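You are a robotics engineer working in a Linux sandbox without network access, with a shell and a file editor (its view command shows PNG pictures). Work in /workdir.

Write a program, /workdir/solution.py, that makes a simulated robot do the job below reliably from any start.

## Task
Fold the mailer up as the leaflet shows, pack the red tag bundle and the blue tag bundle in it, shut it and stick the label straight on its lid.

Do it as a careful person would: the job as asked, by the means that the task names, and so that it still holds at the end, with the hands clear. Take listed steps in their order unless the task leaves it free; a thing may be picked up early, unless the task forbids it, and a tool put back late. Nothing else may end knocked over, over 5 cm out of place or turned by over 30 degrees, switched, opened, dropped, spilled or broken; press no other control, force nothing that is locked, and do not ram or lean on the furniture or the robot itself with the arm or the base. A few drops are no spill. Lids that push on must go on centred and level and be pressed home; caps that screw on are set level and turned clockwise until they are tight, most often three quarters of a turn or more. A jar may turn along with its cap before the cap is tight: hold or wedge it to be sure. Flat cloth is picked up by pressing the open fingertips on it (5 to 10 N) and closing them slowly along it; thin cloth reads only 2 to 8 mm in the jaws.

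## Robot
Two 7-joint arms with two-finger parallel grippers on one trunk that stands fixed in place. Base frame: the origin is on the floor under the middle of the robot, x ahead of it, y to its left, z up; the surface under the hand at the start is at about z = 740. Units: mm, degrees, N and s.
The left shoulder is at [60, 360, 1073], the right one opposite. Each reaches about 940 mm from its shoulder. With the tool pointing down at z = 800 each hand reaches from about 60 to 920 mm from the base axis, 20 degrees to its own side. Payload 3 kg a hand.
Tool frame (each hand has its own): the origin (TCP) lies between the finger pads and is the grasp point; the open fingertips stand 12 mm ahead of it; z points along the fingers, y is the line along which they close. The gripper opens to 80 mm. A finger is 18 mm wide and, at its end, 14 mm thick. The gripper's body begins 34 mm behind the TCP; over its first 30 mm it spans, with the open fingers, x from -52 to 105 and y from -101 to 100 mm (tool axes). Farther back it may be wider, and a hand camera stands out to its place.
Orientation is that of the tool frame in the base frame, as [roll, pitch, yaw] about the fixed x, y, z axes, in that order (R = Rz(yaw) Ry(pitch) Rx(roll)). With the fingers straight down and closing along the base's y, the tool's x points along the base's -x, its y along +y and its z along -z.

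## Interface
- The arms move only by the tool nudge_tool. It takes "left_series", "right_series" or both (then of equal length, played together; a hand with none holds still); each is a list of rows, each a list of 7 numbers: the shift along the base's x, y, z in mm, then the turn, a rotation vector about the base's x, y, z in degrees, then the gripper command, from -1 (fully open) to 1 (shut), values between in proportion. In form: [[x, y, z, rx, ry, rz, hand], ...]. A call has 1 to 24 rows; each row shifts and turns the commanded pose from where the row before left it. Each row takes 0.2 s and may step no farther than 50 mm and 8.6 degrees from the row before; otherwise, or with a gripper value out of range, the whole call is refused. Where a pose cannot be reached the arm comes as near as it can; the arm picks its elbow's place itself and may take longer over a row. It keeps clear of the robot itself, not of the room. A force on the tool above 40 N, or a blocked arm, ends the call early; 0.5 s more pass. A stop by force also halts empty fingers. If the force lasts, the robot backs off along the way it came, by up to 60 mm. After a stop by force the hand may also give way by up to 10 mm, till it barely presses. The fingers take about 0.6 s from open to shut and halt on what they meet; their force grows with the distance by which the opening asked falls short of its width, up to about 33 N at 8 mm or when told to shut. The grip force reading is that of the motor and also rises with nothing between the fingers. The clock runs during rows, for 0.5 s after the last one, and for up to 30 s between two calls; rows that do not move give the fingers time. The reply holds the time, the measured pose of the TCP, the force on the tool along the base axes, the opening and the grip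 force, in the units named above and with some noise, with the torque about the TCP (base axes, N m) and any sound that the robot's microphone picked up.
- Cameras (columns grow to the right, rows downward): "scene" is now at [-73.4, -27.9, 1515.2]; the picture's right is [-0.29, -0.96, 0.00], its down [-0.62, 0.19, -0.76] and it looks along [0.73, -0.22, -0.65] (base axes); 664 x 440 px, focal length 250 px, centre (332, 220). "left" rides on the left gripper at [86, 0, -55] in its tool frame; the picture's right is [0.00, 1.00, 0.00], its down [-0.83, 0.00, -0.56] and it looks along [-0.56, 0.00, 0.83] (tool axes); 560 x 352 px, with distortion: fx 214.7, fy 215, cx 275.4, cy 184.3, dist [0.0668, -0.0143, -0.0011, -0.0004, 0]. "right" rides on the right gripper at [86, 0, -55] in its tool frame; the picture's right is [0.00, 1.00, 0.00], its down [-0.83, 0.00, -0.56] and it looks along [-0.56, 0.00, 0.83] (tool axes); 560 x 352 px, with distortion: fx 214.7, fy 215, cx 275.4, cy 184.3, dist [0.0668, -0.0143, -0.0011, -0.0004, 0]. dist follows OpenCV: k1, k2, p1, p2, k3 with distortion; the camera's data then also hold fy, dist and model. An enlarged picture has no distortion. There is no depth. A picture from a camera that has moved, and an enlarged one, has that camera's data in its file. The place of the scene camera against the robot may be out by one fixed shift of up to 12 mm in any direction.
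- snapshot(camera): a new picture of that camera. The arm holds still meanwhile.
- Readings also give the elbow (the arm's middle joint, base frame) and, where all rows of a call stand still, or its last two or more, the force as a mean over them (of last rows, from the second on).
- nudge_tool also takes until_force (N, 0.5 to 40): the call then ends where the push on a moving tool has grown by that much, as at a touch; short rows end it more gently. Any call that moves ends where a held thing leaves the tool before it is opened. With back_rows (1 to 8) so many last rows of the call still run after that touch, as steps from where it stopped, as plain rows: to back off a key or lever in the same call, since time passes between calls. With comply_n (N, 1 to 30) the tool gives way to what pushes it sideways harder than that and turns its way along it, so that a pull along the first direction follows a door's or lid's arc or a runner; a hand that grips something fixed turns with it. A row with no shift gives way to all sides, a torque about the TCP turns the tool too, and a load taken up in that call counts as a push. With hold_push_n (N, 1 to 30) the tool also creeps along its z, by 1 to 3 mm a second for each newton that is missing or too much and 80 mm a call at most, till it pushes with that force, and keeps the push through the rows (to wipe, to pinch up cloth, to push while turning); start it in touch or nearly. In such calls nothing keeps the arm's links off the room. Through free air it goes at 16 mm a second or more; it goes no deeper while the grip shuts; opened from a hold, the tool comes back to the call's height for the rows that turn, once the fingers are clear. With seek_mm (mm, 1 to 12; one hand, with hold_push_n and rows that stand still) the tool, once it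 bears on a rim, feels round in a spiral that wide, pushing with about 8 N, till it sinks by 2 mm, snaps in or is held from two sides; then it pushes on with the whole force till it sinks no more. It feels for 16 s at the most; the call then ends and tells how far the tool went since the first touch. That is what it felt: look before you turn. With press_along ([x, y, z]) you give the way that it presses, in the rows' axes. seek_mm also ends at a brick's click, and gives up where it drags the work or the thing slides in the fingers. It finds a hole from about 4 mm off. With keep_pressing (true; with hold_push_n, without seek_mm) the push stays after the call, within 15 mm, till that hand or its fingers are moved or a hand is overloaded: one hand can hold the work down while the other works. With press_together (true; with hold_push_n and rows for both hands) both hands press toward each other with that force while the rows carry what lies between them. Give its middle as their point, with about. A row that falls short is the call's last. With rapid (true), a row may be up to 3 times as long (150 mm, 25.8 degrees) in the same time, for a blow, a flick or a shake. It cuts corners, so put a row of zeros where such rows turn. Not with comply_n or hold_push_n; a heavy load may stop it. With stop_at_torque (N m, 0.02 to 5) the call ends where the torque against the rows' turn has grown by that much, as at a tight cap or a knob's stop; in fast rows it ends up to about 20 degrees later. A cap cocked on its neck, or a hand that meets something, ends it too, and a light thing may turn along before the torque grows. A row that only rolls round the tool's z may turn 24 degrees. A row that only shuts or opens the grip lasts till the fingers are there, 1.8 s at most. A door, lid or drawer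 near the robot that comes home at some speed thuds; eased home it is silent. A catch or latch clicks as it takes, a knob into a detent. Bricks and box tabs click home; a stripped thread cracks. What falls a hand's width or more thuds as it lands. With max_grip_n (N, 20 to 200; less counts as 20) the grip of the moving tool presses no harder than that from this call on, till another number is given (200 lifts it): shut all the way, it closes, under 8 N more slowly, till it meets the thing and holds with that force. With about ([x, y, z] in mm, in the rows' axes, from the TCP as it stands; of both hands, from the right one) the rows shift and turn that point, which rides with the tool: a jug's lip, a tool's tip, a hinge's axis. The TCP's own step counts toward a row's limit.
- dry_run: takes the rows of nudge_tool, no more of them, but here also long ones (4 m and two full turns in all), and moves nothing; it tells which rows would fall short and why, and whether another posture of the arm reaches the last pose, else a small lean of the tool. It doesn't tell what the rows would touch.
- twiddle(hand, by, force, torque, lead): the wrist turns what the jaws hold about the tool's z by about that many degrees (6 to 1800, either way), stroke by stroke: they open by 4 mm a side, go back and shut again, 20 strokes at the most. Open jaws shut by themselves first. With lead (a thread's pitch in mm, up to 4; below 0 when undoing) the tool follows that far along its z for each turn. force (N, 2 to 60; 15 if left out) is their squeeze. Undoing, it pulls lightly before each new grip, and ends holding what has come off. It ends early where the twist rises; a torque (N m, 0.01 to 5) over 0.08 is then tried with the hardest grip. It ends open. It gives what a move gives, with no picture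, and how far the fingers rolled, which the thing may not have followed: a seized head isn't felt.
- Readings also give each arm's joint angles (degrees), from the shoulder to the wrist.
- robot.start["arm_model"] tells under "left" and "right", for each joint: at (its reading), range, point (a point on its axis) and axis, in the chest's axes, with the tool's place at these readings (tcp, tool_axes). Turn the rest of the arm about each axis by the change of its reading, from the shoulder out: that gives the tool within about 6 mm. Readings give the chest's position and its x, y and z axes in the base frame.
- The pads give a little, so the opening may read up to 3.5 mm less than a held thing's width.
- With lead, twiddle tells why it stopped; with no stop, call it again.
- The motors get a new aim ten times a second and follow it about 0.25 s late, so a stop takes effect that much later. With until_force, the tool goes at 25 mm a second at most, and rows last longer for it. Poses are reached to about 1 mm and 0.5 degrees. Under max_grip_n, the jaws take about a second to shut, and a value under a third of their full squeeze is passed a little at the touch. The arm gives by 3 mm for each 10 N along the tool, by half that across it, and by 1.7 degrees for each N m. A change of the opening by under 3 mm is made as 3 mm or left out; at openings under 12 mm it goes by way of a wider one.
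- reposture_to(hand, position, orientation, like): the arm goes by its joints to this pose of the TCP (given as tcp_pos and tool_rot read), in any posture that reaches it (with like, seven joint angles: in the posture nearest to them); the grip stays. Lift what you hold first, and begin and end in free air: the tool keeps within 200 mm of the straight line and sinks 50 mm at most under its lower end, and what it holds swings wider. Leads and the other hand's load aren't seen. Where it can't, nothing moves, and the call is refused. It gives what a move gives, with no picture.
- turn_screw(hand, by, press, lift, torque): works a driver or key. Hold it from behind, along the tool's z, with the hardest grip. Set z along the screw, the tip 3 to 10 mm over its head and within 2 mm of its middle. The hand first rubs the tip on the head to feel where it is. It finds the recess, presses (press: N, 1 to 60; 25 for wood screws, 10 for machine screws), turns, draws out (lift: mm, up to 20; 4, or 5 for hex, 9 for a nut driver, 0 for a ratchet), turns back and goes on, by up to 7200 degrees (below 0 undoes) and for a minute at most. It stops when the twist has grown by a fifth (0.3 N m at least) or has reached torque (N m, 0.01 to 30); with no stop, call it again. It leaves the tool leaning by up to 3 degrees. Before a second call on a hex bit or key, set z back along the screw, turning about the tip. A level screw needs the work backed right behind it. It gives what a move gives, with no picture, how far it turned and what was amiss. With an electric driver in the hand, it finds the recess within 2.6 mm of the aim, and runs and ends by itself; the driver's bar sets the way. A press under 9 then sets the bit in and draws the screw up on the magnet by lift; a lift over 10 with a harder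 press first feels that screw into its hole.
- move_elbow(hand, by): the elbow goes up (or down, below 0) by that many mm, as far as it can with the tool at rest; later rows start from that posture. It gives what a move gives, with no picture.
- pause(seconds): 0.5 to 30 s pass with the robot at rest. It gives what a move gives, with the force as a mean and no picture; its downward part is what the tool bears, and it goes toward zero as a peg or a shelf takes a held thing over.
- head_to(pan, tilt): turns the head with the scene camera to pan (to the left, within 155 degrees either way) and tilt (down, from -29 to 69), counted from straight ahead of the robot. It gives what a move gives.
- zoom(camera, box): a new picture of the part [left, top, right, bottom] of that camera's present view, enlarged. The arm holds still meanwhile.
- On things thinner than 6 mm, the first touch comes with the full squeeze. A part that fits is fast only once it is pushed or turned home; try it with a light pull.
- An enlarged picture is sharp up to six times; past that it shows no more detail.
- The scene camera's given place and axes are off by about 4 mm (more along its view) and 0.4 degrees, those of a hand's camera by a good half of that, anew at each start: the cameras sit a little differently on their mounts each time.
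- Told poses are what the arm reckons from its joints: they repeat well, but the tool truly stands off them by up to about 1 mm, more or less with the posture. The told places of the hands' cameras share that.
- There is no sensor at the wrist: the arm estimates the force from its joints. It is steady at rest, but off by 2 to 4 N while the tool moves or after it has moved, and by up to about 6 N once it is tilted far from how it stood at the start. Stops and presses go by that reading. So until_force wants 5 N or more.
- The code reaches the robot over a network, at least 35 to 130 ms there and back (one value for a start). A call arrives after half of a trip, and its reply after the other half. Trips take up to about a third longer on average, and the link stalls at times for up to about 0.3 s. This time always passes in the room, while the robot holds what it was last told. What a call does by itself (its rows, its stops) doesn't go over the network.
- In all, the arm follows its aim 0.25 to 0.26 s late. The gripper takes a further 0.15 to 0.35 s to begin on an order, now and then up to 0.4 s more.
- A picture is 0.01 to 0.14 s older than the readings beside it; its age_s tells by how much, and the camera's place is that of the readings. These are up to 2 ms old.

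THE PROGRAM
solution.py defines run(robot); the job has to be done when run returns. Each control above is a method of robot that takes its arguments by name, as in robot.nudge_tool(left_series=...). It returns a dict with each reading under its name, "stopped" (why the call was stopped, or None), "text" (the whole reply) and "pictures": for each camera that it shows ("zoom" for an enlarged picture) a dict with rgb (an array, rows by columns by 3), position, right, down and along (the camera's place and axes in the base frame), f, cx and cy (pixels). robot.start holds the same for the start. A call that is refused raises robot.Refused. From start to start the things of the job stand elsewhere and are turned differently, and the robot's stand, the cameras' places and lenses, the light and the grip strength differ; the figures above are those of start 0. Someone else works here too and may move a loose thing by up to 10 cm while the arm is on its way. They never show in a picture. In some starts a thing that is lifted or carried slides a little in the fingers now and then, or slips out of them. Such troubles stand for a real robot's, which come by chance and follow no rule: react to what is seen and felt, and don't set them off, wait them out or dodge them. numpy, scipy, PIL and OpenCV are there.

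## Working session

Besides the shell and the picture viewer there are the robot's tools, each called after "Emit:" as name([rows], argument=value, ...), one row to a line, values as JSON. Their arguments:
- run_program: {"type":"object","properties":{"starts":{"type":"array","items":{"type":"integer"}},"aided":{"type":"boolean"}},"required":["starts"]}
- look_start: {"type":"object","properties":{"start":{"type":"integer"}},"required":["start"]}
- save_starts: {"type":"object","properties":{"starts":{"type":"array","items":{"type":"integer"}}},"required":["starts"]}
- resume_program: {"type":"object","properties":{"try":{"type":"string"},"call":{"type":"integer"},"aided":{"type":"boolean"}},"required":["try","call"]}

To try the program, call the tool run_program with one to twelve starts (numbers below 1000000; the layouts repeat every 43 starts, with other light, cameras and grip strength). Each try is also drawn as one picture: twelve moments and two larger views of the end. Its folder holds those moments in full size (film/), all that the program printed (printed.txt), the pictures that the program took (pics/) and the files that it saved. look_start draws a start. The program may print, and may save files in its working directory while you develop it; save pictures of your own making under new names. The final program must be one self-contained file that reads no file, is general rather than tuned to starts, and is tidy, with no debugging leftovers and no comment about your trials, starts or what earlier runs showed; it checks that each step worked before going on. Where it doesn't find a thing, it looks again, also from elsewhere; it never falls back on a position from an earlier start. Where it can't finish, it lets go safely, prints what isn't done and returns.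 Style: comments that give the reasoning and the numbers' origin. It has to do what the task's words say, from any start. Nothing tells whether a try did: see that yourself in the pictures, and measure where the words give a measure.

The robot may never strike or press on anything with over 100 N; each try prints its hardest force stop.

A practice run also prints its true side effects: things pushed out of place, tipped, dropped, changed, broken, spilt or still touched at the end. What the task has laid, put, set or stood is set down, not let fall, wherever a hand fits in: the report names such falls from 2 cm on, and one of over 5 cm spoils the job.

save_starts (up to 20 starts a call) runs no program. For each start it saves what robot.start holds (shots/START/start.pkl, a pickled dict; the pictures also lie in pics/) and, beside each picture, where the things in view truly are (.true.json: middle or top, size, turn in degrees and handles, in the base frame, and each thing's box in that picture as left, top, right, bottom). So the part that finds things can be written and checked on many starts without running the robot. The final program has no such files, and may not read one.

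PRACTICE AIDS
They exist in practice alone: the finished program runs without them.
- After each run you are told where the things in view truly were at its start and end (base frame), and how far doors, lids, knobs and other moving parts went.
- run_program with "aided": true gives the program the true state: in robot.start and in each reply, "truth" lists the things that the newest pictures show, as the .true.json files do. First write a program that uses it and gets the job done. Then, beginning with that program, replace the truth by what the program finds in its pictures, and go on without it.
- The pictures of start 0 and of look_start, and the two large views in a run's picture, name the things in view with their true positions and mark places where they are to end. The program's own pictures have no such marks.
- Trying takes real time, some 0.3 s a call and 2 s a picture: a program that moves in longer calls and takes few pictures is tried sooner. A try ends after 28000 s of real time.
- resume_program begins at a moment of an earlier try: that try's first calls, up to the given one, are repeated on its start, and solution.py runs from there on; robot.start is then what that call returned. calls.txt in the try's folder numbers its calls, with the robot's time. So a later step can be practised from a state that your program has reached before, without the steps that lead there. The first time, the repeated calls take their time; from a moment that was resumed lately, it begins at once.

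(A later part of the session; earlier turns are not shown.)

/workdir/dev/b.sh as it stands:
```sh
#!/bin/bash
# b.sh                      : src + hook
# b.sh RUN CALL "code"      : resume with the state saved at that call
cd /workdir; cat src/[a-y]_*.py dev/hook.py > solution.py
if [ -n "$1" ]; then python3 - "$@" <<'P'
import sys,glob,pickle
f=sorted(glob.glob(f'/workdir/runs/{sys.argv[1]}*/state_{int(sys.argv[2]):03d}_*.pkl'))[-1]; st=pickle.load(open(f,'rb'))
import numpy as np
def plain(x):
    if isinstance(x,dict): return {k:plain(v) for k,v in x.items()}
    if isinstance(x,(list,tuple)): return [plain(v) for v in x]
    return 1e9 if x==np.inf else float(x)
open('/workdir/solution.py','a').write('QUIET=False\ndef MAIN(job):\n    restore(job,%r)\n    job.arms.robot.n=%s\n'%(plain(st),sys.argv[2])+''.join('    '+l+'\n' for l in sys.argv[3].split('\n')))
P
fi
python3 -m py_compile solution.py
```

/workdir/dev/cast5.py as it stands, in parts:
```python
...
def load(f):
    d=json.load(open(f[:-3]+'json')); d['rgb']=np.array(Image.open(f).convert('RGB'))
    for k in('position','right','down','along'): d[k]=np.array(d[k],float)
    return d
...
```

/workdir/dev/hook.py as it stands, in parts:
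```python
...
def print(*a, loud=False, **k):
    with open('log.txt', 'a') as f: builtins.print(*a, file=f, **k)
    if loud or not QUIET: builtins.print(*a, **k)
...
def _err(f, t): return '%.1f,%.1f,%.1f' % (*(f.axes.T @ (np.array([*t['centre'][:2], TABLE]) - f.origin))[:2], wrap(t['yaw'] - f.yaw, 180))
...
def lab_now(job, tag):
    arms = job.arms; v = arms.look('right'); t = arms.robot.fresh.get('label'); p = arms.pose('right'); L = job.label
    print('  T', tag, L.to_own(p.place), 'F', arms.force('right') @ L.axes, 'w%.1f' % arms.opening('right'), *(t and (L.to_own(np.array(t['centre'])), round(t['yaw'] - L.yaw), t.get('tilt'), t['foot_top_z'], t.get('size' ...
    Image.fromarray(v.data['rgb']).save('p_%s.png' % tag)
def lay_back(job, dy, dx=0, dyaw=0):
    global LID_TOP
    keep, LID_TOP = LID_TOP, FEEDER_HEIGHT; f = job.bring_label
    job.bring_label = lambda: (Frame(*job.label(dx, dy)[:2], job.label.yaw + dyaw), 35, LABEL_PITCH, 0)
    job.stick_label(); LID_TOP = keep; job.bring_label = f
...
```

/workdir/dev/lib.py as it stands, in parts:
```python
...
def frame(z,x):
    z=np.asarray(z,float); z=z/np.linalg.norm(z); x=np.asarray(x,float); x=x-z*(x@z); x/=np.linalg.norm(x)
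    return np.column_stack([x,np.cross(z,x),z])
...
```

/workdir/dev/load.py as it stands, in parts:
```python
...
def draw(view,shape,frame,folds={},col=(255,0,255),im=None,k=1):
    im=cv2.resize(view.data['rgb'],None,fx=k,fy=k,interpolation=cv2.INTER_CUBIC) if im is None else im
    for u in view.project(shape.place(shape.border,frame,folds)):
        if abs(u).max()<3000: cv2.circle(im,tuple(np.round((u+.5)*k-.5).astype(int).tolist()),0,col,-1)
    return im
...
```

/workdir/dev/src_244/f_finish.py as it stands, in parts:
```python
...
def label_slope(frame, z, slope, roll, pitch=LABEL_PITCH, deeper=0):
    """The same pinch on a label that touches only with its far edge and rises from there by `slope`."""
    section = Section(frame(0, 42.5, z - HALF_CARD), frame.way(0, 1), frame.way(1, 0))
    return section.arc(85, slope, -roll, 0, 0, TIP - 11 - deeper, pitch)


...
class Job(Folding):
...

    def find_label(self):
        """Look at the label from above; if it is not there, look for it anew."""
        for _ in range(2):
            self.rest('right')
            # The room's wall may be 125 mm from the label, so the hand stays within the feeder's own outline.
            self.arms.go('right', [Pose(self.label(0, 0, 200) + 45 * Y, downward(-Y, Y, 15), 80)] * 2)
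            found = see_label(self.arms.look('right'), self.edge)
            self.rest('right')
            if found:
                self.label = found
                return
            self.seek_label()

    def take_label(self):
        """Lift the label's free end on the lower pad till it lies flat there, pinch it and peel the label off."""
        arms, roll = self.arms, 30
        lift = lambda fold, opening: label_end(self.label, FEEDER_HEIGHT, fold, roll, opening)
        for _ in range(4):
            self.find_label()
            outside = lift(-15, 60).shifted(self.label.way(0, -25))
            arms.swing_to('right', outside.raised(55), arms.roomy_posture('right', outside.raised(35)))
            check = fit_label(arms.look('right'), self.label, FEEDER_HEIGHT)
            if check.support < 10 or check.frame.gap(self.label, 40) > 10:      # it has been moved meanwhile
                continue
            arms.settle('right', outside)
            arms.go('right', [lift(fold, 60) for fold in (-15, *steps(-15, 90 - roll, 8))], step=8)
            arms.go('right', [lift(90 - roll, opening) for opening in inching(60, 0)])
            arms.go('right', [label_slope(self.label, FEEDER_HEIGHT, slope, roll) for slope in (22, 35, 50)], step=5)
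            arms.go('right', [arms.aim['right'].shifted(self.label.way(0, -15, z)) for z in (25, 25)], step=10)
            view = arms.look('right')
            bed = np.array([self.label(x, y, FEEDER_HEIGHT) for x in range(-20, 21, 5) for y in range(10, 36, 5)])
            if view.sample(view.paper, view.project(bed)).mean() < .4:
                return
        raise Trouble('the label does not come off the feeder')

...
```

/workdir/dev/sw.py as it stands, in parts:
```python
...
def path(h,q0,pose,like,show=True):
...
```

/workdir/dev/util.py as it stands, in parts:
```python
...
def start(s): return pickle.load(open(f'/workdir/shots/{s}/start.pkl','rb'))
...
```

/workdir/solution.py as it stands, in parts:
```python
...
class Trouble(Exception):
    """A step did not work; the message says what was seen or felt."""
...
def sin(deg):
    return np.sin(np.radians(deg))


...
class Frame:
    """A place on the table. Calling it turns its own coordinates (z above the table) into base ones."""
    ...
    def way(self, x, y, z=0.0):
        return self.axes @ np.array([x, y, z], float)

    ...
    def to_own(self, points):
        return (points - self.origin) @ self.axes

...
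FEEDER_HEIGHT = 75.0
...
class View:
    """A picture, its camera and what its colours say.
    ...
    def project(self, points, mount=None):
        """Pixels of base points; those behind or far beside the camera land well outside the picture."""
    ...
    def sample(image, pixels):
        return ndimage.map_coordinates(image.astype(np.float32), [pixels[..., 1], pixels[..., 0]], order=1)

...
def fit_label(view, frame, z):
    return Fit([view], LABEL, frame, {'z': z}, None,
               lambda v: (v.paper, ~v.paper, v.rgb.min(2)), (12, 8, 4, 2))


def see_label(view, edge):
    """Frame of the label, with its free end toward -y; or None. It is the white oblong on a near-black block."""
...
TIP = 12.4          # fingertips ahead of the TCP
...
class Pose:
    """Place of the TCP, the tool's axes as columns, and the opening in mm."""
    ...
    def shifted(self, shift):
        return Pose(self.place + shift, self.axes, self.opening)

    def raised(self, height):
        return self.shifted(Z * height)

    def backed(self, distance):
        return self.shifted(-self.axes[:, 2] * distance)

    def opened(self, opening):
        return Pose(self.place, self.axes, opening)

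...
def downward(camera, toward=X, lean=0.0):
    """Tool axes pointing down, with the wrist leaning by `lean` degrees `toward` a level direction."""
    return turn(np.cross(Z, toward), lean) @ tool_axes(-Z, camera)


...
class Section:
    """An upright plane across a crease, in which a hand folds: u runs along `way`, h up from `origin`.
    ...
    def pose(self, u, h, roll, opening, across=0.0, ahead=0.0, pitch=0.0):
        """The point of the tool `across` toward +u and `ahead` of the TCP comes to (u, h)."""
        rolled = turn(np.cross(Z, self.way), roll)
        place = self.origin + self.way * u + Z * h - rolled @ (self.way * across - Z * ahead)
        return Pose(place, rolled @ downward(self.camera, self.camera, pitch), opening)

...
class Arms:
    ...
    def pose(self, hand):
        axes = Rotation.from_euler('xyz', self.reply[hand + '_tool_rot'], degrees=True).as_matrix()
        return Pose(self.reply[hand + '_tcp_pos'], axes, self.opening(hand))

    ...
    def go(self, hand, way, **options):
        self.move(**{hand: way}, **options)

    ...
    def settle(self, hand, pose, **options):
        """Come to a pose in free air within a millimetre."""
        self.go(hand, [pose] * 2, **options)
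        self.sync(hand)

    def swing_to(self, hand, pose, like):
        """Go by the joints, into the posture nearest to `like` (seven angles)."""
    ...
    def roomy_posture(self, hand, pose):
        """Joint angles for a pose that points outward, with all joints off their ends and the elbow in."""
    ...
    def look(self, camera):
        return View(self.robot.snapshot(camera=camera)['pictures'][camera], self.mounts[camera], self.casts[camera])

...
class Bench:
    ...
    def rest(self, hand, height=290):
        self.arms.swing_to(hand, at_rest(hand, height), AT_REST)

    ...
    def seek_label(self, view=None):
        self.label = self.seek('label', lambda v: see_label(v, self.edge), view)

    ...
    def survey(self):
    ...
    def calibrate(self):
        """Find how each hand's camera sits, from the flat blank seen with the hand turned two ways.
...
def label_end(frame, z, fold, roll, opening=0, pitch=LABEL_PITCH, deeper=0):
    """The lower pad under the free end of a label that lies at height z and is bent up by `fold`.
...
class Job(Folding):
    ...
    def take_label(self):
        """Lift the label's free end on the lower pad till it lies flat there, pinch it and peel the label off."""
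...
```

View /workdir/t.png

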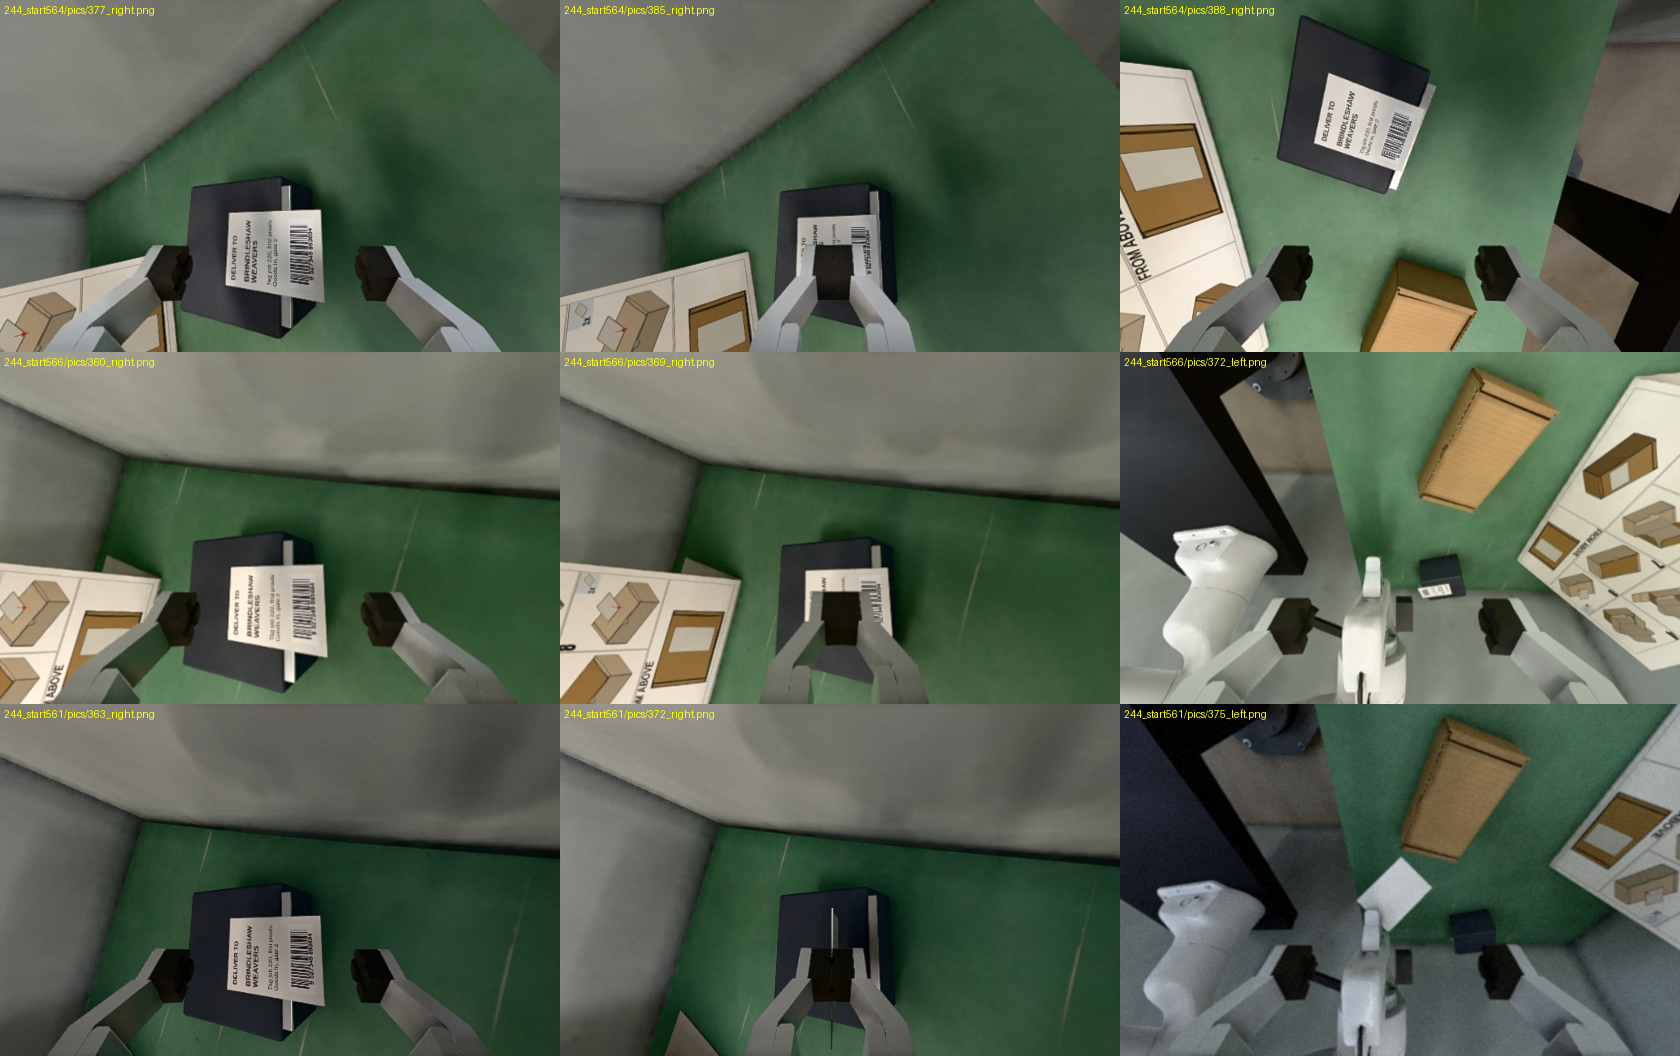

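```bash
cd /workdir; cat > /tmp/err.py <<'P'
import sys,glob,json; sys.path.insert(0,'dev')
import importlib.util
spec=importlib.util.spec_from_file_location('s','dev/plain_244.py'); S=importlib.util.module_from_spec(spec); spec.loader.exec_module(S)
import numpy as np
T={548:(772,-404,-94),556:(606,-386,-109),557:(595,-363,-110),558:(420,-399,-106),559:(594,-340,-71),560:(648,-492,-115),561:(677,-467,-72),562:(659,-448,-98),563:(657,-557,-91),564:(613,-294,-110),565:(405,-515,-73),566:(555,-458,-71)}
for s,t in T.items():
    f=S.Frame(*t); p=S.label_end(f,75,-15,30,60).shifted(f.way(0,-25)).raised(55)
    best=None
    for j in sorted(glob.glob(f'runs/244_start{s}/pics/*_right.json'))[-12:]:
        d=json.load(open(j)); d=d.get('camera',d) if isinstance(d.get('camera'),dict) else d
        y=np.array(d['right']); z=.56*-np.array(d['down'])+.83*np.array(d['along']); z/=np.linalg.norm(z); x=np.cross(y,z)
        tcp=np.array(d['position'])-86*x+55*z; e=(tcp-p.place)@f.axes
        if best is None or np.linalg.norm(e)<np.linalg.norm(best): best=e
    print(s,best.round(1))
P
python3 /tmp/err.py; dev/b.sh; cat >> solution.py <<'P'
def MAIN(job):
    job.survey(); print('cal', job.calibrate()); arms = job.arms; f = arms.move; n = [0]; find = job.find_label
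    def fl():
        find(); print('ERR', _err(job.label, arms.robot.T['label']), loud=True); n[0] = 1
    job.find_label = fl
    def w(*a, **k):
        f(*a, **k)
        if n[0]:
            n[0] += 1
            if n[0] >= 3: lab_now(job, 'm%d' % n[0])
            if n[0] == 6: raise Trouble('end')
    arms.move = w
    try: job.take_label()
    except Trouble as e: print(e)
P
python3 -m py_compile solution.py
```

```text
548 [-1.9 -1.6 -0.4]
556 [ 0.6  3.7 -0.5]
557 [ 2.4  2.  -0.7]
558 [ 2.1  2.  -0.5]
559 [ 2.6  1.1 -0.9]
560 [ 2.5 -1.8 -1. ]
561 [-3.3  0.8 -0.4]
562 [-1.2 -1.9 -0.1]
563 [-1.9  1.9 -0.9]
564 [-4.3  0.4 -0.6]
565 [-1.6  3.2 -0.9]
566 [ 3.9 -1.1 -0.8]
```

Emit:
run_program(starts=[564,566,561,556], aided=true)

```text
start 564: the program ran to its end; ended at 68 s after 37 calls; force stops 0; side effects: order label is still touched; picture: runs/245_start564/film.png
truly, at the start (base frame, mm): mailer middle [506.0, -82.0, 741.0], turned -97.0 degrees; red tag bundle middle [572.0, 227.0, 748.0], turned -21.0 degrees; mailer inside top [510.0, -83.0, 743.0], turned -97.0 degrees; blue tag bundle middle [689.0, 254.0, 748.0], turned -158.0 degrees; label middle [613.0, -294.0, 815.0], turned -110.0 degrees; label feeder middle [651.0, -307.0, 777.0], turned -110.0 degrees; mailer right back ear middle [572.0, -201.0, 741.0], turned to 0.0 degrees (shut 90.0, open 0.0); mailer right lid wing middle [656.0, -201.0, 741.0], turned to 0.0 degrees (shut 90.0, open 0.0); mailer right outer wall middle [491.0, -198.0, 741.0], turned to -0.0 degrees (shut 90.0, open 0.0); mailer right wall top middle [487.0, -230.0, 741.0], turned to 0.0 degrees (shut 90.0, open 0.0); mailer right inner wall middle [482.0, -261.0, 741.0], turned to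 0.0 degrees (shut 90.0, open 0.0); mailer back wall middle [588.0, -93.0, 741.0], turned to -0.0 degrees (shut 90.0, open 0.0); mailer lid middle [668.0, -104.0, 741.0], turned to -0.0 degrees (shut 90.0, open 0.0); mailer right front ear middle [411.0, -179.0, 741.0], turned to -0.0 degrees (shut 90.0, open 0.0); mailer left inner wall middle [529.0, 96.0, 741.0], turned to 0.0 degrees (shut 90.0, open 0.0); mailer tuck flap middle [744.0, -114.0, 741.0], turned to -0.0 degrees (shut 90.0, open 0.0)
truly, at the end (base frame, mm): mailer middle [506.0, -82.0, 741.0], turned -97.0 degrees; red tag bundle middle [572.0, 227.0, 748.0], turned -21.0 degrees; mailer inside top [510.0, -83.0, 743.0], turned -97.0 degrees; blue tag bundle middle [689.0, 254.0, 748.0], turned -158.0 degrees; label middle [604.0, -291.0, 872.0], turned -110.0 degrees; label feeder middle [651.0, -307.0, 777.0], turned -110.0 degrees; mailer right back ear middle [572.0, -201.0, 741.0], turned to 0.0 degrees (shut 90.0, open 0.0); mailer right lid wing middle [656.0, -201.0, 741.0], turned to 0.0 degrees (shut 90.0, open 0.0); mailer right inner wall middle [482.0, -261.0, 741.0], turned to 0.0 degrees (shut 90.0, open 0.0); mailer right wall top middle [487.0, -230.0, 741.0], turned to 0.0 degrees (shut 90.0, open 0.0); mailer right outer wall middle [491.0, -198.0, 741.0], turned to -0.0 degrees (shut 90.0, open 0.0); mailer back wall middle [588.0, -93.0, 741.0], turned to -0.0 degrees (shut 90.0, open 0.0); mailer lid middle [668.0, -104.0, 741.0], turned to -0.0 degrees (shut 90.0, open 0.0); mailer right front ear middle [411.0, -179.0, 741.0], turned to -0.0 degrees (shut 90.0, open 0.0); mailer tuck flap middle [744.0, -114.0, 741.0], turned to -0.0 degrees (shut 90.0, open 0.0); head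 plate middle [590.0, 497.0, 758.0], turned 0.0 degrees
truly, parts that move: mailer right back ear turns from 90 (shut) to 0 (open) degrees: 0 at the start, 0 to 0 on the way, 0 at the end; mailer right lid wing turns from 90 (shut) to 0 (open) degrees: 0 at the start, 0 to 0 on the way, 0 at the end; mailer right outer wall turns from 90 (shut) to 0 (open) degrees: -0 at the start, -0 to -0 on the way, -0 at the end; mailer right wall top turns from 90 (shut) to 0 (open) degrees: 0 at the start, 0 to 0 on the way, 0 at the end; mailer right inner wall turns from 90 (shut) to 0 (open) degrees: 0 at the start, 0 to 0 on the way, 0 at the end; mailer back wall turns from 90 (shut) to 0 (open) degrees: -0 at the start, -0 to -0 on the way, -0 at the end; mailer lid turns from 90 (shut) to 0 (open) degrees: -0 at the start, -0 to -0 on the way, -0 at the end; mailer right front ear turns from 90 (shut) to 0 (open) degrees: -0 at the start, -0 to -0 on the way, -0 at the end
ERR 1.7,-0.7,-0.5
  T m3 [  0.1  -3.  116. ] F [-1.1  0.8  1.8] w60.0 [ 1.   4.4 91. ] 0 26 [815.0, 848.0] [60.0, 85.0, 0.0] [ 21.  30.   0. 115. -57.  66.   2.] [ 274. -280. 1306.]
  T m4 [ -0.3 -29.1 100.6] F [-1.5  0.1  2.7] w0.4 [ 1.7  2.5 90. ] 0 11 [815.0, 846.0] [60.0, 85.0, 0.0] [ 22.  30.   1. 118. -57.  66.   5.] [ 271. -275. 1307.]
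  T m5 [ -0.2 -12.3 140.9] F [-1.5  0.3  1.6] w0.4 [  1.6   8.8 111. ] 0 60 [815.0, 886.0] [60.0, 85.0, 0.0] [ 21.  26.   0. 117. -56.  68.   1.] [ 259. -283. 1321.]
  T m6 [ -0.  -27.5 165.5] F [-2.6  1.2  1.5] w0.4 [  1.9 -10.2 132. ] 0 64 [834.0, 911.0] [60.0, 85.0, 0.0] [ 22.  22.   1. 120. -54.  70.  -0.] [ 239. -287. 1336.]

start 566: the program ran to its end; ended at 69 s after 37 calls; force stops 0; side effects: order label is still touched; picture: runs/245_start566/film.png
truly, at the start (base frame, mm): mailer middle [459.0, -136.0, 741.0], turned -71.0 degrees; red tag bundle middle [502.0, 280.0, 748.0], turned -11.0 degrees; mailer inside top [463.0, -135.0, 743.0], turned -71.0 degrees; blue tag bundle middle [687.0, 122.0, 748.0], turned -141.0 degrees; label middle [555.0, -458.0, 815.0], turned -71.0 degrees; mailer left back ear middle [502.0, -7.0, 741.0], turned to 0.0 degrees (shut 90.0, open 0.0); mailer left inner wall middle [402.0, 35.0, 741.0], turned to 0.0 degrees (shut 90.0, open 0.0); mailer left wall top middle [412.0, 5.0, 741.0], turned to 0.0 degrees (shut 90.0, open 0.0); mailer left outer wall middle [422.0, -25.0, 741.0], turned to -0.0 degrees (shut 90.0, open 0.0); mailer left lid wing middle [584.0, 9.0, 741.0], turned to 0.0 degrees (shut 90.0, open 0.0); label feeder middle [594.0, -445.0, 777.0], turned -71.0 degrees; mailer right inner wall middle [516.0, -307.0, 741.0], turned to 0.0 degrees (shut 90.0, open 0.0); mailer right wall top middle [506.0, -277.0, 741.0], turned to 0.0 degrees (shut 90.0, open 0.0); mailer right outer wall middle [496.0, -247.0, 741.0], turned to -0.0 degrees (shut 90.0, open 0.0); mailer right front ear middle [417.0, -265.0, 741.0], turned to -0.0 degrees (shut 90.0, open 0.0); mailer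 left front ear middle [348.0, -59.0, 741.0], turned to -0.0 degrees (shut 90.0, open 0.0)
truly, at the end (base frame, mm): mailer middle [459.0, -136.0, 741.0], turned -71.0 degrees; red tag bundle middle [502.0, 280.0, 748.0], turned -11.0 degrees; mailer inside top [463.0, -135.0, 743.0], turned -71.0 degrees; blue tag bundle middle [687.0, 122.0, 748.0], turned -141.0 degrees; label middle [546.0, -462.0, 867.0], turned -71.0 degrees; label feeder middle [594.0, -445.0, 777.0], turned -71.0 degrees; mailer right inner wall middle [516.0, -307.0, 741.0], turned to 0.0 degrees (shut 90.0, open 0.0); mailer right wall top middle [506.0, -277.0, 741.0], turned to 0.0 degrees (shut 90.0, open 0.0); mailer right outer wall middle [496.0, -247.0, 741.0], turned to -0.0 degrees (shut 90.0, open 0.0); head plate middle [540.0, 447.0, 758.0], turned 0.0 degrees; mailer right front ear middle [417.0, -265.0, 741.0], turned to -0.0 degrees (shut 90.0, open 0.0); stripper plate middle [540.0, 525.0, 756.0], turned 0.0 degrees; plate rest middle [540.0, 486.0, 746.0], turned -90.0 degrees; mailer right back ear middle [571.0, -213.0, 741.0], turned to 0.0 degrees (shut 90.0, open 0.0); stop pin middle [620.0, 620.0, 788.0], turned -90.0 degrees; punch block middle [575.0, 620.0, 762.0], turned -90.0 degrees
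truly, parts that move: mailer left back ear turns from 90 (shut) to 0 (open) degrees: 0 at the start, 0 to 0 on the way, 0 at the end; mailer left inner wall turns from 90 (shut) to 0 (open) degrees: 0 at the start, 0 to 0 on the way, 0 at the end; mailer left wall top turns from 90 (shut) to 0 (open) degrees: 0 at the start, 0 to 0 on the way, 0 at the end; mailer left outer wall turns from 90 (shut) to 0 (open) degrees: -0 at the start, -0 to -0 on the way, -0 at the end; mailer left lid wing turns from 90 (shut) to 0 (open) degrees: 0 at the start, 0 to 0 on the way, 0 at the end; mailer right inner wall turns from 90 (shut) to 0 (open) degrees: 0 at the start, 0 to 0 on the way, 0 at the end; mailer right wall top turns from 90 (shut) to 0 (open) degrees: 0 at the start, 0 to 0 on the way, 0 at the end; mailer right outer wall turns from 90 (shut) to 0 (open) degrees: -0 at the start, -0 to -0 on the way, -0 at the end
ERR -2.7,1.2,0.1
  T m3 [ -0.3  -3.9 115.8] F [ 1.5 -0.6 -0.8] w60.0 [-2.6  7.6 87. ] 0 0 [815.0, 840.0] [60.0, 85.0, 0.0] [ -10.   13.    3.  143. -124.   36.   13.] [ 211. -383. 1362.]
  T m4 [  0.6 -29.1 101.1] F [0.7 1.8 2.9] w0.3 [-1.7  7.2 88. ] 0 0 [815.0, 840.0] [60.0, 85.0, 0.0] [ -11.   13.    2.  146. -129.   37.   18.] [ 211. -385. 1361.]
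  T m5 [  0.2 -13.5 140.5] F [ 1.5 -0.4 -0.2] w0.3 [ -2.2  14.8 107. ] 0 52 [815.0, 880.0] [60.0, 85.0, 0.0] [ -10.    8.    2.  145. -122.   34.   10.] [ 185. -380. 1374.]
  T m6 [  0.4 -28.4 166.1] F [ 1.9  0.7 -0.3] w0.3 [ -1.8  -8.6 127. ] 0 64 [829.0, 905.0] [60.0, 85.0, 0.0] [ -11.    2.    1.  148. -120.   32.    6.] [ 154. -377. 1385.]

start 561: the program ran to its end; ended at 73 s after 37 calls; force stops 0; side effects: order label is still touched; picture: runs/245_start561/film.png
truly, at the start (base frame, mm): mailer middle [529.0, -86.0, 741.0], turned -103.0 degrees; red tag bundle middle [472.0, 291.0, 748.0], turned -146.0 degrees; mailer inside top [533.0, -87.0, 743.0], turned -103.0 degrees; blue tag bundle middle [621.0, 186.0, 748.0], turned -72.0 degrees; label middle [677.0, -467.0, 815.0], turned -72.0 degrees; mailer right wall top middle [495.0, -231.0, 741.0], turned to 0.0 degrees (shut 90.0, open 0.0); mailer right outer wall middle [502.0, -200.0, 741.0], turned to -0.0 degrees (shut 90.0, open 0.0); mailer right inner wall middle [488.0, -261.0, 741.0], turned to 0.0 degrees (shut 90.0, open 0.0); mailer right back ear middle [583.0, -210.0, 741.0], turned to 0.0 degrees (shut 90.0, open 0.0); mailer right front ear middle [425.0, -173.0, 741.0], turned to -0.0 degrees (shut 90.0, open 0.0); mailer right lid wing middle [666.0, -219.0, 741.0], turned to 0.0 degrees (shut 90.0, open 0.0); mailer back wall middle [609.0, -105.0, 741.0], turned to -0.0 degrees (shut 90.0, open 0.0); mailer front wall middle [449.0, -67.0, 741.0], turned to 0.0 degrees (shut 90.0, open 0.0); mailer lid middle [688.0, -123.0, 741.0], turned to -0.0 degrees (shut 90.0, open 0.0); mailer left inner wall middle [570.0, 90.0, 741.0], turned to 0.0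 degrees (shut 90.0, open 0.0); mailer left wall top middle [563.0, 59.0, 741.0], turned to 0.0 degrees (shut 90.0, open 0.0)
truly, at the end (base frame, mm): mailer middle [529.0, -86.0, 741.0], turned -103.0 degrees; red tag bundle middle [472.0, 291.0, 748.0], turned -146.0 degrees; mailer inside top [533.0, -87.0, 743.0], turned -103.0 degrees; blue tag bundle middle [621.0, 186.0, 748.0], turned -72.0 degrees; label middle [670.0, -469.0, 868.0], turned -72.0 degrees; label feeder middle [716.0, -455.0, 777.0], turned -72.0 degrees; head plate middle [590.0, 447.0, 758.0], turned 0.0 degrees; stripper plate middle [590.0, 525.0, 756.0], turned 0.0 degrees; mailer right lid wing middle [666.0, -219.0, 741.0], turned to 0.0 degrees (shut 90.0, open 0.0); plate rest middle [590.0, 486.0, 746.0], turned -90.0 degrees; mailer right inner wall middle [488.0, -261.0, 741.0], turned to 0.0 degrees (shut 90.0, open 0.0); mailer right back ear middle [583.0, -210.0, 741.0], turned to 0.0 degrees (shut 90.0, open 0.0); hole punch middle [625.0, 620.0, 770.0], turned -90.0 degrees; mailer right wall top middle [495.0, -231.0, 741.0], turned to 0.0 degrees (shut 90.0, open 0.0); punch block middle [625.0, 620.0, 762.0], turned -90.0 degrees; stop pin middle [670.0, 620.0, 788.0], turned -90.0 degrees
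truly, parts that move: mailer right wall top turns from 90 (shut) to 0 (open) degrees: 0 at the start, 0 to 0 on the way, 0 at the end; mailer right outer wall turns from 90 (shut) to 0 (open) degrees: -0 at the start, -0 to -0 on the way, -0 at the end; mailer right inner wall turns from 90 (shut) to 0 (open) degrees: 0 at the start, 0 to 0 on the way, 0 at the end; mailer right back ear turns from 90 (shut) to 0 (open) degrees: 0 at the start, 0 to 0 on the way, 0 at the end; mailer right front ear turns from 90 (shut) to 0 (open) degrees: -0 at the start, -0 to -0 on the way, -0 at the end; mailer right lid wing turns from 90 (shut) to 0 (open) degrees: 0 at the start, 0 to 0 on the way, 0 at the end; mailer back wall turns from 90 (shut) to 0 (open) degrees: -0 at the start, -0 to -0 on the way, -0 at the end; mailer front wall turns from 90 (shut) to 0 (open) degrees: 0 at the start, 0 to 0 on the way, 0 at the end
ERR 1.5,-1.3,0.5
  T m3 [ -0.7  -3.4 115.4] F [-1.1 -0.8  2.3] w60.0 [ 2.   6.9 88. ] 0 0 [815.0, 841.0] [60.0, 85.0, 0.0] [  -6.   27.   -1.  120. -111.   32.    0.] [ 277. -383. 1316.]
  T m4 [ -1.2 -29.9 101.2] F [-1.8  0.5  1.3] w0.5 [ 1.7  5.9 88. ] 0 2 [815.0, 841.0] [60.0, 85.0, 0.0] [  -6.   26.   -2.  124. -116.   32.    6.] [ 273. -385. 1319.]
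  T m5 [ -0.9 -13.2 141.4] F [-1.3 -0.   2.2] w0.5 [  1.3  14.5 108. ] 0 52 [815.0, 882.0] [60.0, 85.0, 0.0] [  -6.   23.   -2.  123. -109.   31.   -2.] [ 257. -382. 1333.]
  T m6 [ -0.7 -29.  165.8] F [-2.  -0.3  2. ] w0.5 [  1.3  -8.6 128. ] 0 63 [830.0, 906.0] [60.0, 85.0, 0.0] [  -6.   18.   -2.  127. -108.   30.   -4.] [ 234. -382. 1349.]

start 556: the program ran to its end; ended at 71 s after 37 calls; force stops 0; side effects: order label is still touched; picture: runs/245_start556/film.png
truly, at the start (base frame, mm): mailer middle [467.0, -119.0, 741.0], turned -80.0 degrees; red tag bundle middle [501.0, 184.0, 748.0], turned -70.0 degrees; mailer inside top [471.0, -118.0, 743.0], turned -80.0 degrees; blue tag bundle middle [618.0, 142.0, 748.0], turned 135.0 degrees; label middle [606.0, -386.0, 815.0], turned -109.0 degrees; mailer right inner wall middle [499.0, -296.0, 741.0], turned to 0.0 degrees (shut 90.0, open 0.0); mailer right wall top middle [493.0, -265.0, 741.0], turned to 0.0 degrees (shut 90.0, open 0.0); mailer right outer wall middle [488.0, -234.0, 741.0], turned to -0.0 degrees (shut 90.0, open 0.0); mailer left lid wing middle [611.0, 7.0, 741.0], turned to 0.0 degrees (shut 90.0, open 0.0); mailer right front ear middle [406.0, -240.0, 741.0], turned to -0.0 degrees (shut 90.0, open 0.0); mailer right back ear middle [566.0, -211.0, 741.0], turned to 0.0 degrees (shut 90.0, open 0.0); label feeder middle [645.0, -400.0, 777.0], turned -109.0 degrees; mailer left back ear middle [527.0, 3.0, 741.0], turned to 0.0 degrees (shut 90.0, open 0.0); mailer right lid wing middle [646.0, -186.0, 741.0], turned to 0.0 degrees (shut 90.0, open 0.0); mailer left inner wall middle [435.0, 59.0, 741.0], turned to 0.0 degrees (shut 90.0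, open 0.0); mailer front wall middle [386.0, -133.0, 741.0], turned to 0.0 degrees (shut 90.0, open 0.0)
truly, at the end (base frame, mm): mailer middle [467.0, -119.0, 741.0], turned -80.0 degrees; red tag bundle middle [501.0, 184.0, 748.0], turned -70.0 degrees; mailer inside top [471.0, -118.0, 743.0], turned -80.0 degrees; blue tag bundle middle [618.0, 142.0, 748.0], turned 135.0 degrees; label middle [600.0, -384.0, 868.0], turned -109.0 degrees; label feeder middle [645.0, -400.0, 777.0], turned -109.0 degrees; mailer right inner wall middle [499.0, -296.0, 741.0], turned to 0.0 degrees (shut 90.0, open 0.0); mailer right wall top middle [493.0, -265.0, 741.0], turned to 0.0 degrees (shut 90.0, open 0.0); mailer right back ear middle [566.0, -211.0, 741.0], turned to 0.0 degrees (shut 90.0, open 0.0); mailer right outer wall middle [488.0, -234.0, 741.0], turned to -0.0 degrees (shut 90.0, open 0.0); mailer right lid wing middle [646.0, -186.0, 741.0], turned to 0.0 degrees (shut 90.0, open 0.0); hole punch middle [480.0, 570.0, 770.0], turned -90.0 degrees; hole punch middle [525.0, 570.0, 770.0], turned -90.0 degrees; stripper plate middle [490.0, 475.0, 756.0], turned 0.0 degrees; stop pin middle [570.0, 570.0, 788.0], turned -90.0 degrees; mailer right front ear middle [406.0, -240.0, 741.0], turned to -0.0 degrees (shut 90.0, open 0.0)
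truly, parts that move: mailer right inner wall turns from 90 (shut) to 0 (open) degrees: 0 at the start, 0 to 0 on the way, 0 at the end; mailer right wall top turns from 90 (shut) to 0 (open) degrees: 0 at the start, 0 to 0 on the way, 0 at the end; mailer right outer wall turns from 90 (shut) to 0 (open) degrees: -0 at the start, -0 to -0 on the way, -0 at the end; mailer left lid wing turns from 90 (shut) to 0 (open) degrees: 0 at the start, 0 to 0 on the way, 0 at the end; mailer right front ear turns from 90 (shut) to 0 (open) degrees: -0 at the start, -0 to -0 on the way, -0 at the end; mailer right back ear turns from 90 (shut) to 0 (open) degrees: 0 at the start, 0 to 0 on the way, 0 at the end; mailer left back ear turns from 90 (shut) to 0 (open) degrees: 0 at the start, 0 to 0 on the way, 0 at the end; mailer right lid wing turns from 90 (shut) to 0 (open) degrees: 0 at the start, 0 to 0 on the way, 0 at the end
ERR -0.9,-2.0,0.1
  T m3 [ -0.   -3.4 115.2] F [-0.7 -1.4 -0.2] w60.0 [-0.6  6.5 88. ] 0 0 [815.0, 841.0] [60.0, 85.0, 0.0] [  6.  26.   5. 122. -67.  62.   3.] [ 271. -331. 1321.]
  T m4 [ -0.7 -28.5 100. ] F [-0.6  3.9  1.1] w0.3 [-0.6  6.5 88. ] 0 2 [815.0, 841.0] [60.0, 85.0, 0.0] [  7.  26.   5. 126. -68.  61.   6.] [ 268. -328. 1323.]
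  T m5 [ -0.6 -13.1 141. ] F [ 0.3  1.4 -2.1] w0.3 [ -0.7  12.8 108. ] 0 53 [815.0, 882.0] [60.0, 85.0, 0.0] [  6.  22.   5. 125. -66.  62.   1.] [ 251. -332. 1336.]
  T m6 [ -0.  -27.  165.5] F [ 0.  -0.1 -2.1] w0.3 [ -0.8  -8.3 128. ] 0 63 [830.0, 906.0] [60.0, 85.0, 0.0] [  6.  17.   6. 128. -64.  64.  -1.] [ 229. -332. 1351.]
```

```bash
cd /workdir; python3 - <<'P'
p='src/f_finish.py'; s=open(p).read()
def rep(a,b):
    global s
    assert s.count(a)==1,a
    s=s.replace(a,b)
rep('''    def find_label(self):
        """Look at the label from above; if it is not there, look for it anew."""
        for _ in range(2):
            self.rest('right')
            # The room's wall may be 125 mm from the label, so the hand stays within the feeder's own outline.
            self.arms.go('right', [Pose(self.label(0, 0, 200) + 45 * Y, downward(-Y, Y, 15), 80)] * 2)
            found = see_label(self.arms.look('right'), self.edge)
            self.rest('right')
            if found:
                self.label = found
                return
            self.seek_label()
''','''    def feeder_view(self):
        self.rest('right')
        # The room's wall may be 125 mm from the label, so the hand stays within the feeder's own outline.
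        self.arms.go('right', [Pose(self.label(0, 0, 200) + 45 * Y, downward(-Y, Y, 15), 80)] * 2)
        view = self.arms.look('right')
        self.rest('right')
        return view

    def find_label(self):
        """Look at the label from above; if it is not there, look for it anew."""
        for _ in range(2):
            found = see_label(self.feeder_view(), self.edge)
            if found:
                self.label = found
                return
            self.seek_label()

    def draw_label_forward(self, home):
        """A label that got away lies farther back on the feeder: drag it toward `home`, where its end stands out."""
        arms = self.arms
        for _ in range(4):
            view = self.feeder_view()
            fit = max((fit_label(view, Frame(*home(0, y)[:2], home.yaw), FEEDER_HEIGHT) for y in range(0, 49, 12)),
                      key=lambda fit: fit.support)
            if fit.support < 20:
                return self.find_label()
            self.label, back = fit.frame, home.to_own(fit.frame.origin)[1]
            if back < 6:
                return
            # The shut fingertips' low edge presses on the label's fixed half; 1.5 mm in makes about 6 N.
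            section = Section(self.label(0, 15, FEEDER_HEIGHT), home.way(0, 1), home.way(1, 0))
            press = lambda y, z: section.pose(y, z + 9 * sin(30), 0, 0, 0, TIP, -30)
            arms.swing_to('right', press(0, 60), arms.roomy_posture('right', press(0, 30)))
            arms.settle('right', press(0, 12))
            arms.go('right', [press(0, -1.5)] * 2 + [press(-back, -1.5)] * 2 + [press(-back, 12)], step=3)
            arms.go('right', press(-back, 70))
        raise Trouble('the label lies too far back on the feeder')
''')
rep('''        for _ in range(4):
            self.find_label()
            outside''','''        self.find_label()
        home = self.label
        for _ in range(5):
            outside''')
rep('''# it has been moved meanwhile
                continue
            arms.settle('right', outside)''','''# it has been moved meanwhile
                self.find_label()
                home = self.label
                continue
            arms.settle('right', outside)''')
rep('''            bed = np.array([self.label(x, y, FEEDER_HEIGHT) for x in range(-20, 21, 5) for y in range(10, 36, 5)])
            if view.sample(view.paper, view.project(bed)).mean() < .4:
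                return
''','''            # Of the label's bed, only the strip beyond the fingertips shows from here.
            bed = np.array([self.label(x, y, FEEDER_HEIGHT) for x in range(14, 25, 2) for y in range(5, 40, 2)])
            if view.sample(view.paper, view.project(bed)).mean() < .4:
                return
            self.draw_label_forward(home)
''')
open(p,'w').write(s)
P
cat > /tmp/bed.py <<'P'
import sys,glob,json
import importlib.util
spec=importlib.util.spec_from_file_location('s','dev/plain_244.py'); S=importlib.util.module_from_spec(spec); spec.loader.exec_module(S)
import numpy as np
from PIL import Image
T={548:(772,-404,-94),556:(606,-386,-109),557:(595,-363,-110),558:(420,-399,-106),559:(594,-340,-71),560:(648,-492,-115),561:(677,-467,-72),562:(659,-448,-98),563:(657,-557,-91),564:(613,-294,-110),565:(405,-515,-73),566:(555,-458,-71)}
def view(j):
    d=json.load(open(j)); d={k:(np.array(v) if isinstance(v,list) else v) for k,v in d.items()}; d['rgb']=np.array(Image.open(j[:-4]+'png').convert('RGB')); return S.View(d,np.zeros(6),[])
for s,t in T.items():
    f=S.Frame(*t); p=S.label_slope(f,75,50,30).shifted(f.way(0,-15,25)); c=p.place+p.axes@[86,0,-55]
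    j=min(sorted(glob.glob(f'runs/244_start{s}/pics/*_right.json'))[-12:],key=lambda j:np.linalg.norm(np.array(json.load(open(j))['position'])-c))
    v=view(j); o=[]
    for xs,ys in ((range(-20,21,5),range(10,36,5)),(range(14,25,2),range(5,40,2)),(range(18,27,2),range(5,40,2)),(range(18,27,2),range(0,30,2))):
        o.append(round(float(v.sample(v.paper,v.project(np.array([f(x,y,75) for x in xs for y in ys]))).mean()),2))
    print(s,j[-14:],o)
f=S.Frame(*T[564]); v=view('runs/244_start564/pics/388_right.json')
for y in range(0,49,12):
    r=S.fit_label(v,S.Frame(*f(0,y)[:2],f.yaw),75); print(y,r.support,f.to_own(r.frame.origin).round(1),round(r.frame.yaw,1))
P
python3 /tmp/bed.py; dev/b.sh; cat >> solution.py <<'P'
def MAIN(job):
    job.survey(); job.calibrate(); arms = job.arms; f = arms.move; n = [0]; find = job.find_label; draw = job.draw_label_forward
    kind = int(abs(arms.robot.start['left_tcp_pos'][0]) * 10) % 3; print('KIND', kind, loud=True)
    def fl():
        find(); n[0] = n[0] or 1
    def dr(home):
        print('DRAW', loud=True); draw(home); print('DRAWN', home.to_own(job.label.origin), _err(job.label, arms.robot.T['label']), loud=True)
    job.find_label, job.draw_label_forward = fl, dr
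    def w(*a, **k):
        if n[0] == 0: return f(*a, **k)
        if n[0] > 5:
            f(*a, **k)
            if k.get('step') == 3: lab_now(job, 'dragged')
            return
        n[0] += 1; L = job.label
        if kind == 0:
            if n[0] == 2: f(*a, **k)
            if n[0] == 3:
                sec = Section(L(0, -42.5, FEEDER_HEIGHT), L.way(0, 1), L.way(1, 0)); P = lambda y, z: sec.pose(y - 14, z, 0, 0, 0, TIP, -30)
                f(right=[P(-10, 30)] + [P(-10, -3)] * 4); f(right=[P(22, -3), P(15, -3), P(15, 50)], step=3); lab_now(job, 'shoved')
            if n[0] == 6: f(right=[label_slope(L, FEEDER_HEIGHT, 50, 30).shifted(L.way(0, -15, 25))] * 2)
            return
        f(*a, **k)
        if kind == 1 and n[0] == 5:
            p = arms.aim['right']; f(right=[p.opened(14)] * 6 + [p.opened(14).backed(25)] * 2 + [p.backed(25)] * 4); lab_now(job, 'dropped')
        if kind == 2 and n[0] == 6:
            p = arms.aim['right']; arms.move = f; lay_back(job, 22); arms.move = w; f(right=[p] * 4); lab_now(job, 'laid')
    arms.move = w
    job.take_label(); lab_now(job, 'end')
P
python3 -m py_compile solution.py
```

```text
548 425_right.json [0.09, 0.12, 0.12, 0.14]
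556 377_right.json [0.1, 0.13, 0.12, 0.03]
557 406_right.json [0.0, 0.04, 0.03, 0.03]
558 399_right.json [0.0, 0.01, 0.02, 0.02]
559 377_right.json [0.02, 0.06, 0.06, 0.06]
560 377_right.json [0.0, 0.0, 0.0, 0.0]
561 372_right.json [0.0, 0.03, 0.04, 0.02]
562 416_right.json [0.06, 0.13, 0.14, 0.15]
563 374_right.json [0.15, 0.18, 0.18, 0.22]
564 385_right.json [0.44, 1.0, 1.0, 1.0]
565 417_right.json [0.0, 0.0, 0.0, 0.0]
566 369_right.json [0.13, 0.84, 1.0, 1.0]
0 21 [-2.7 -0.1  0. ] -108.8
12 26 [-3.  11.9  0. ] -109.0
24 50 [-3.2 26.1  0. ] -109.0
36 50 [-3.2 26.1  0. ] -109.0
48 26 [-3.7 47.8  0. ] -109.0
```

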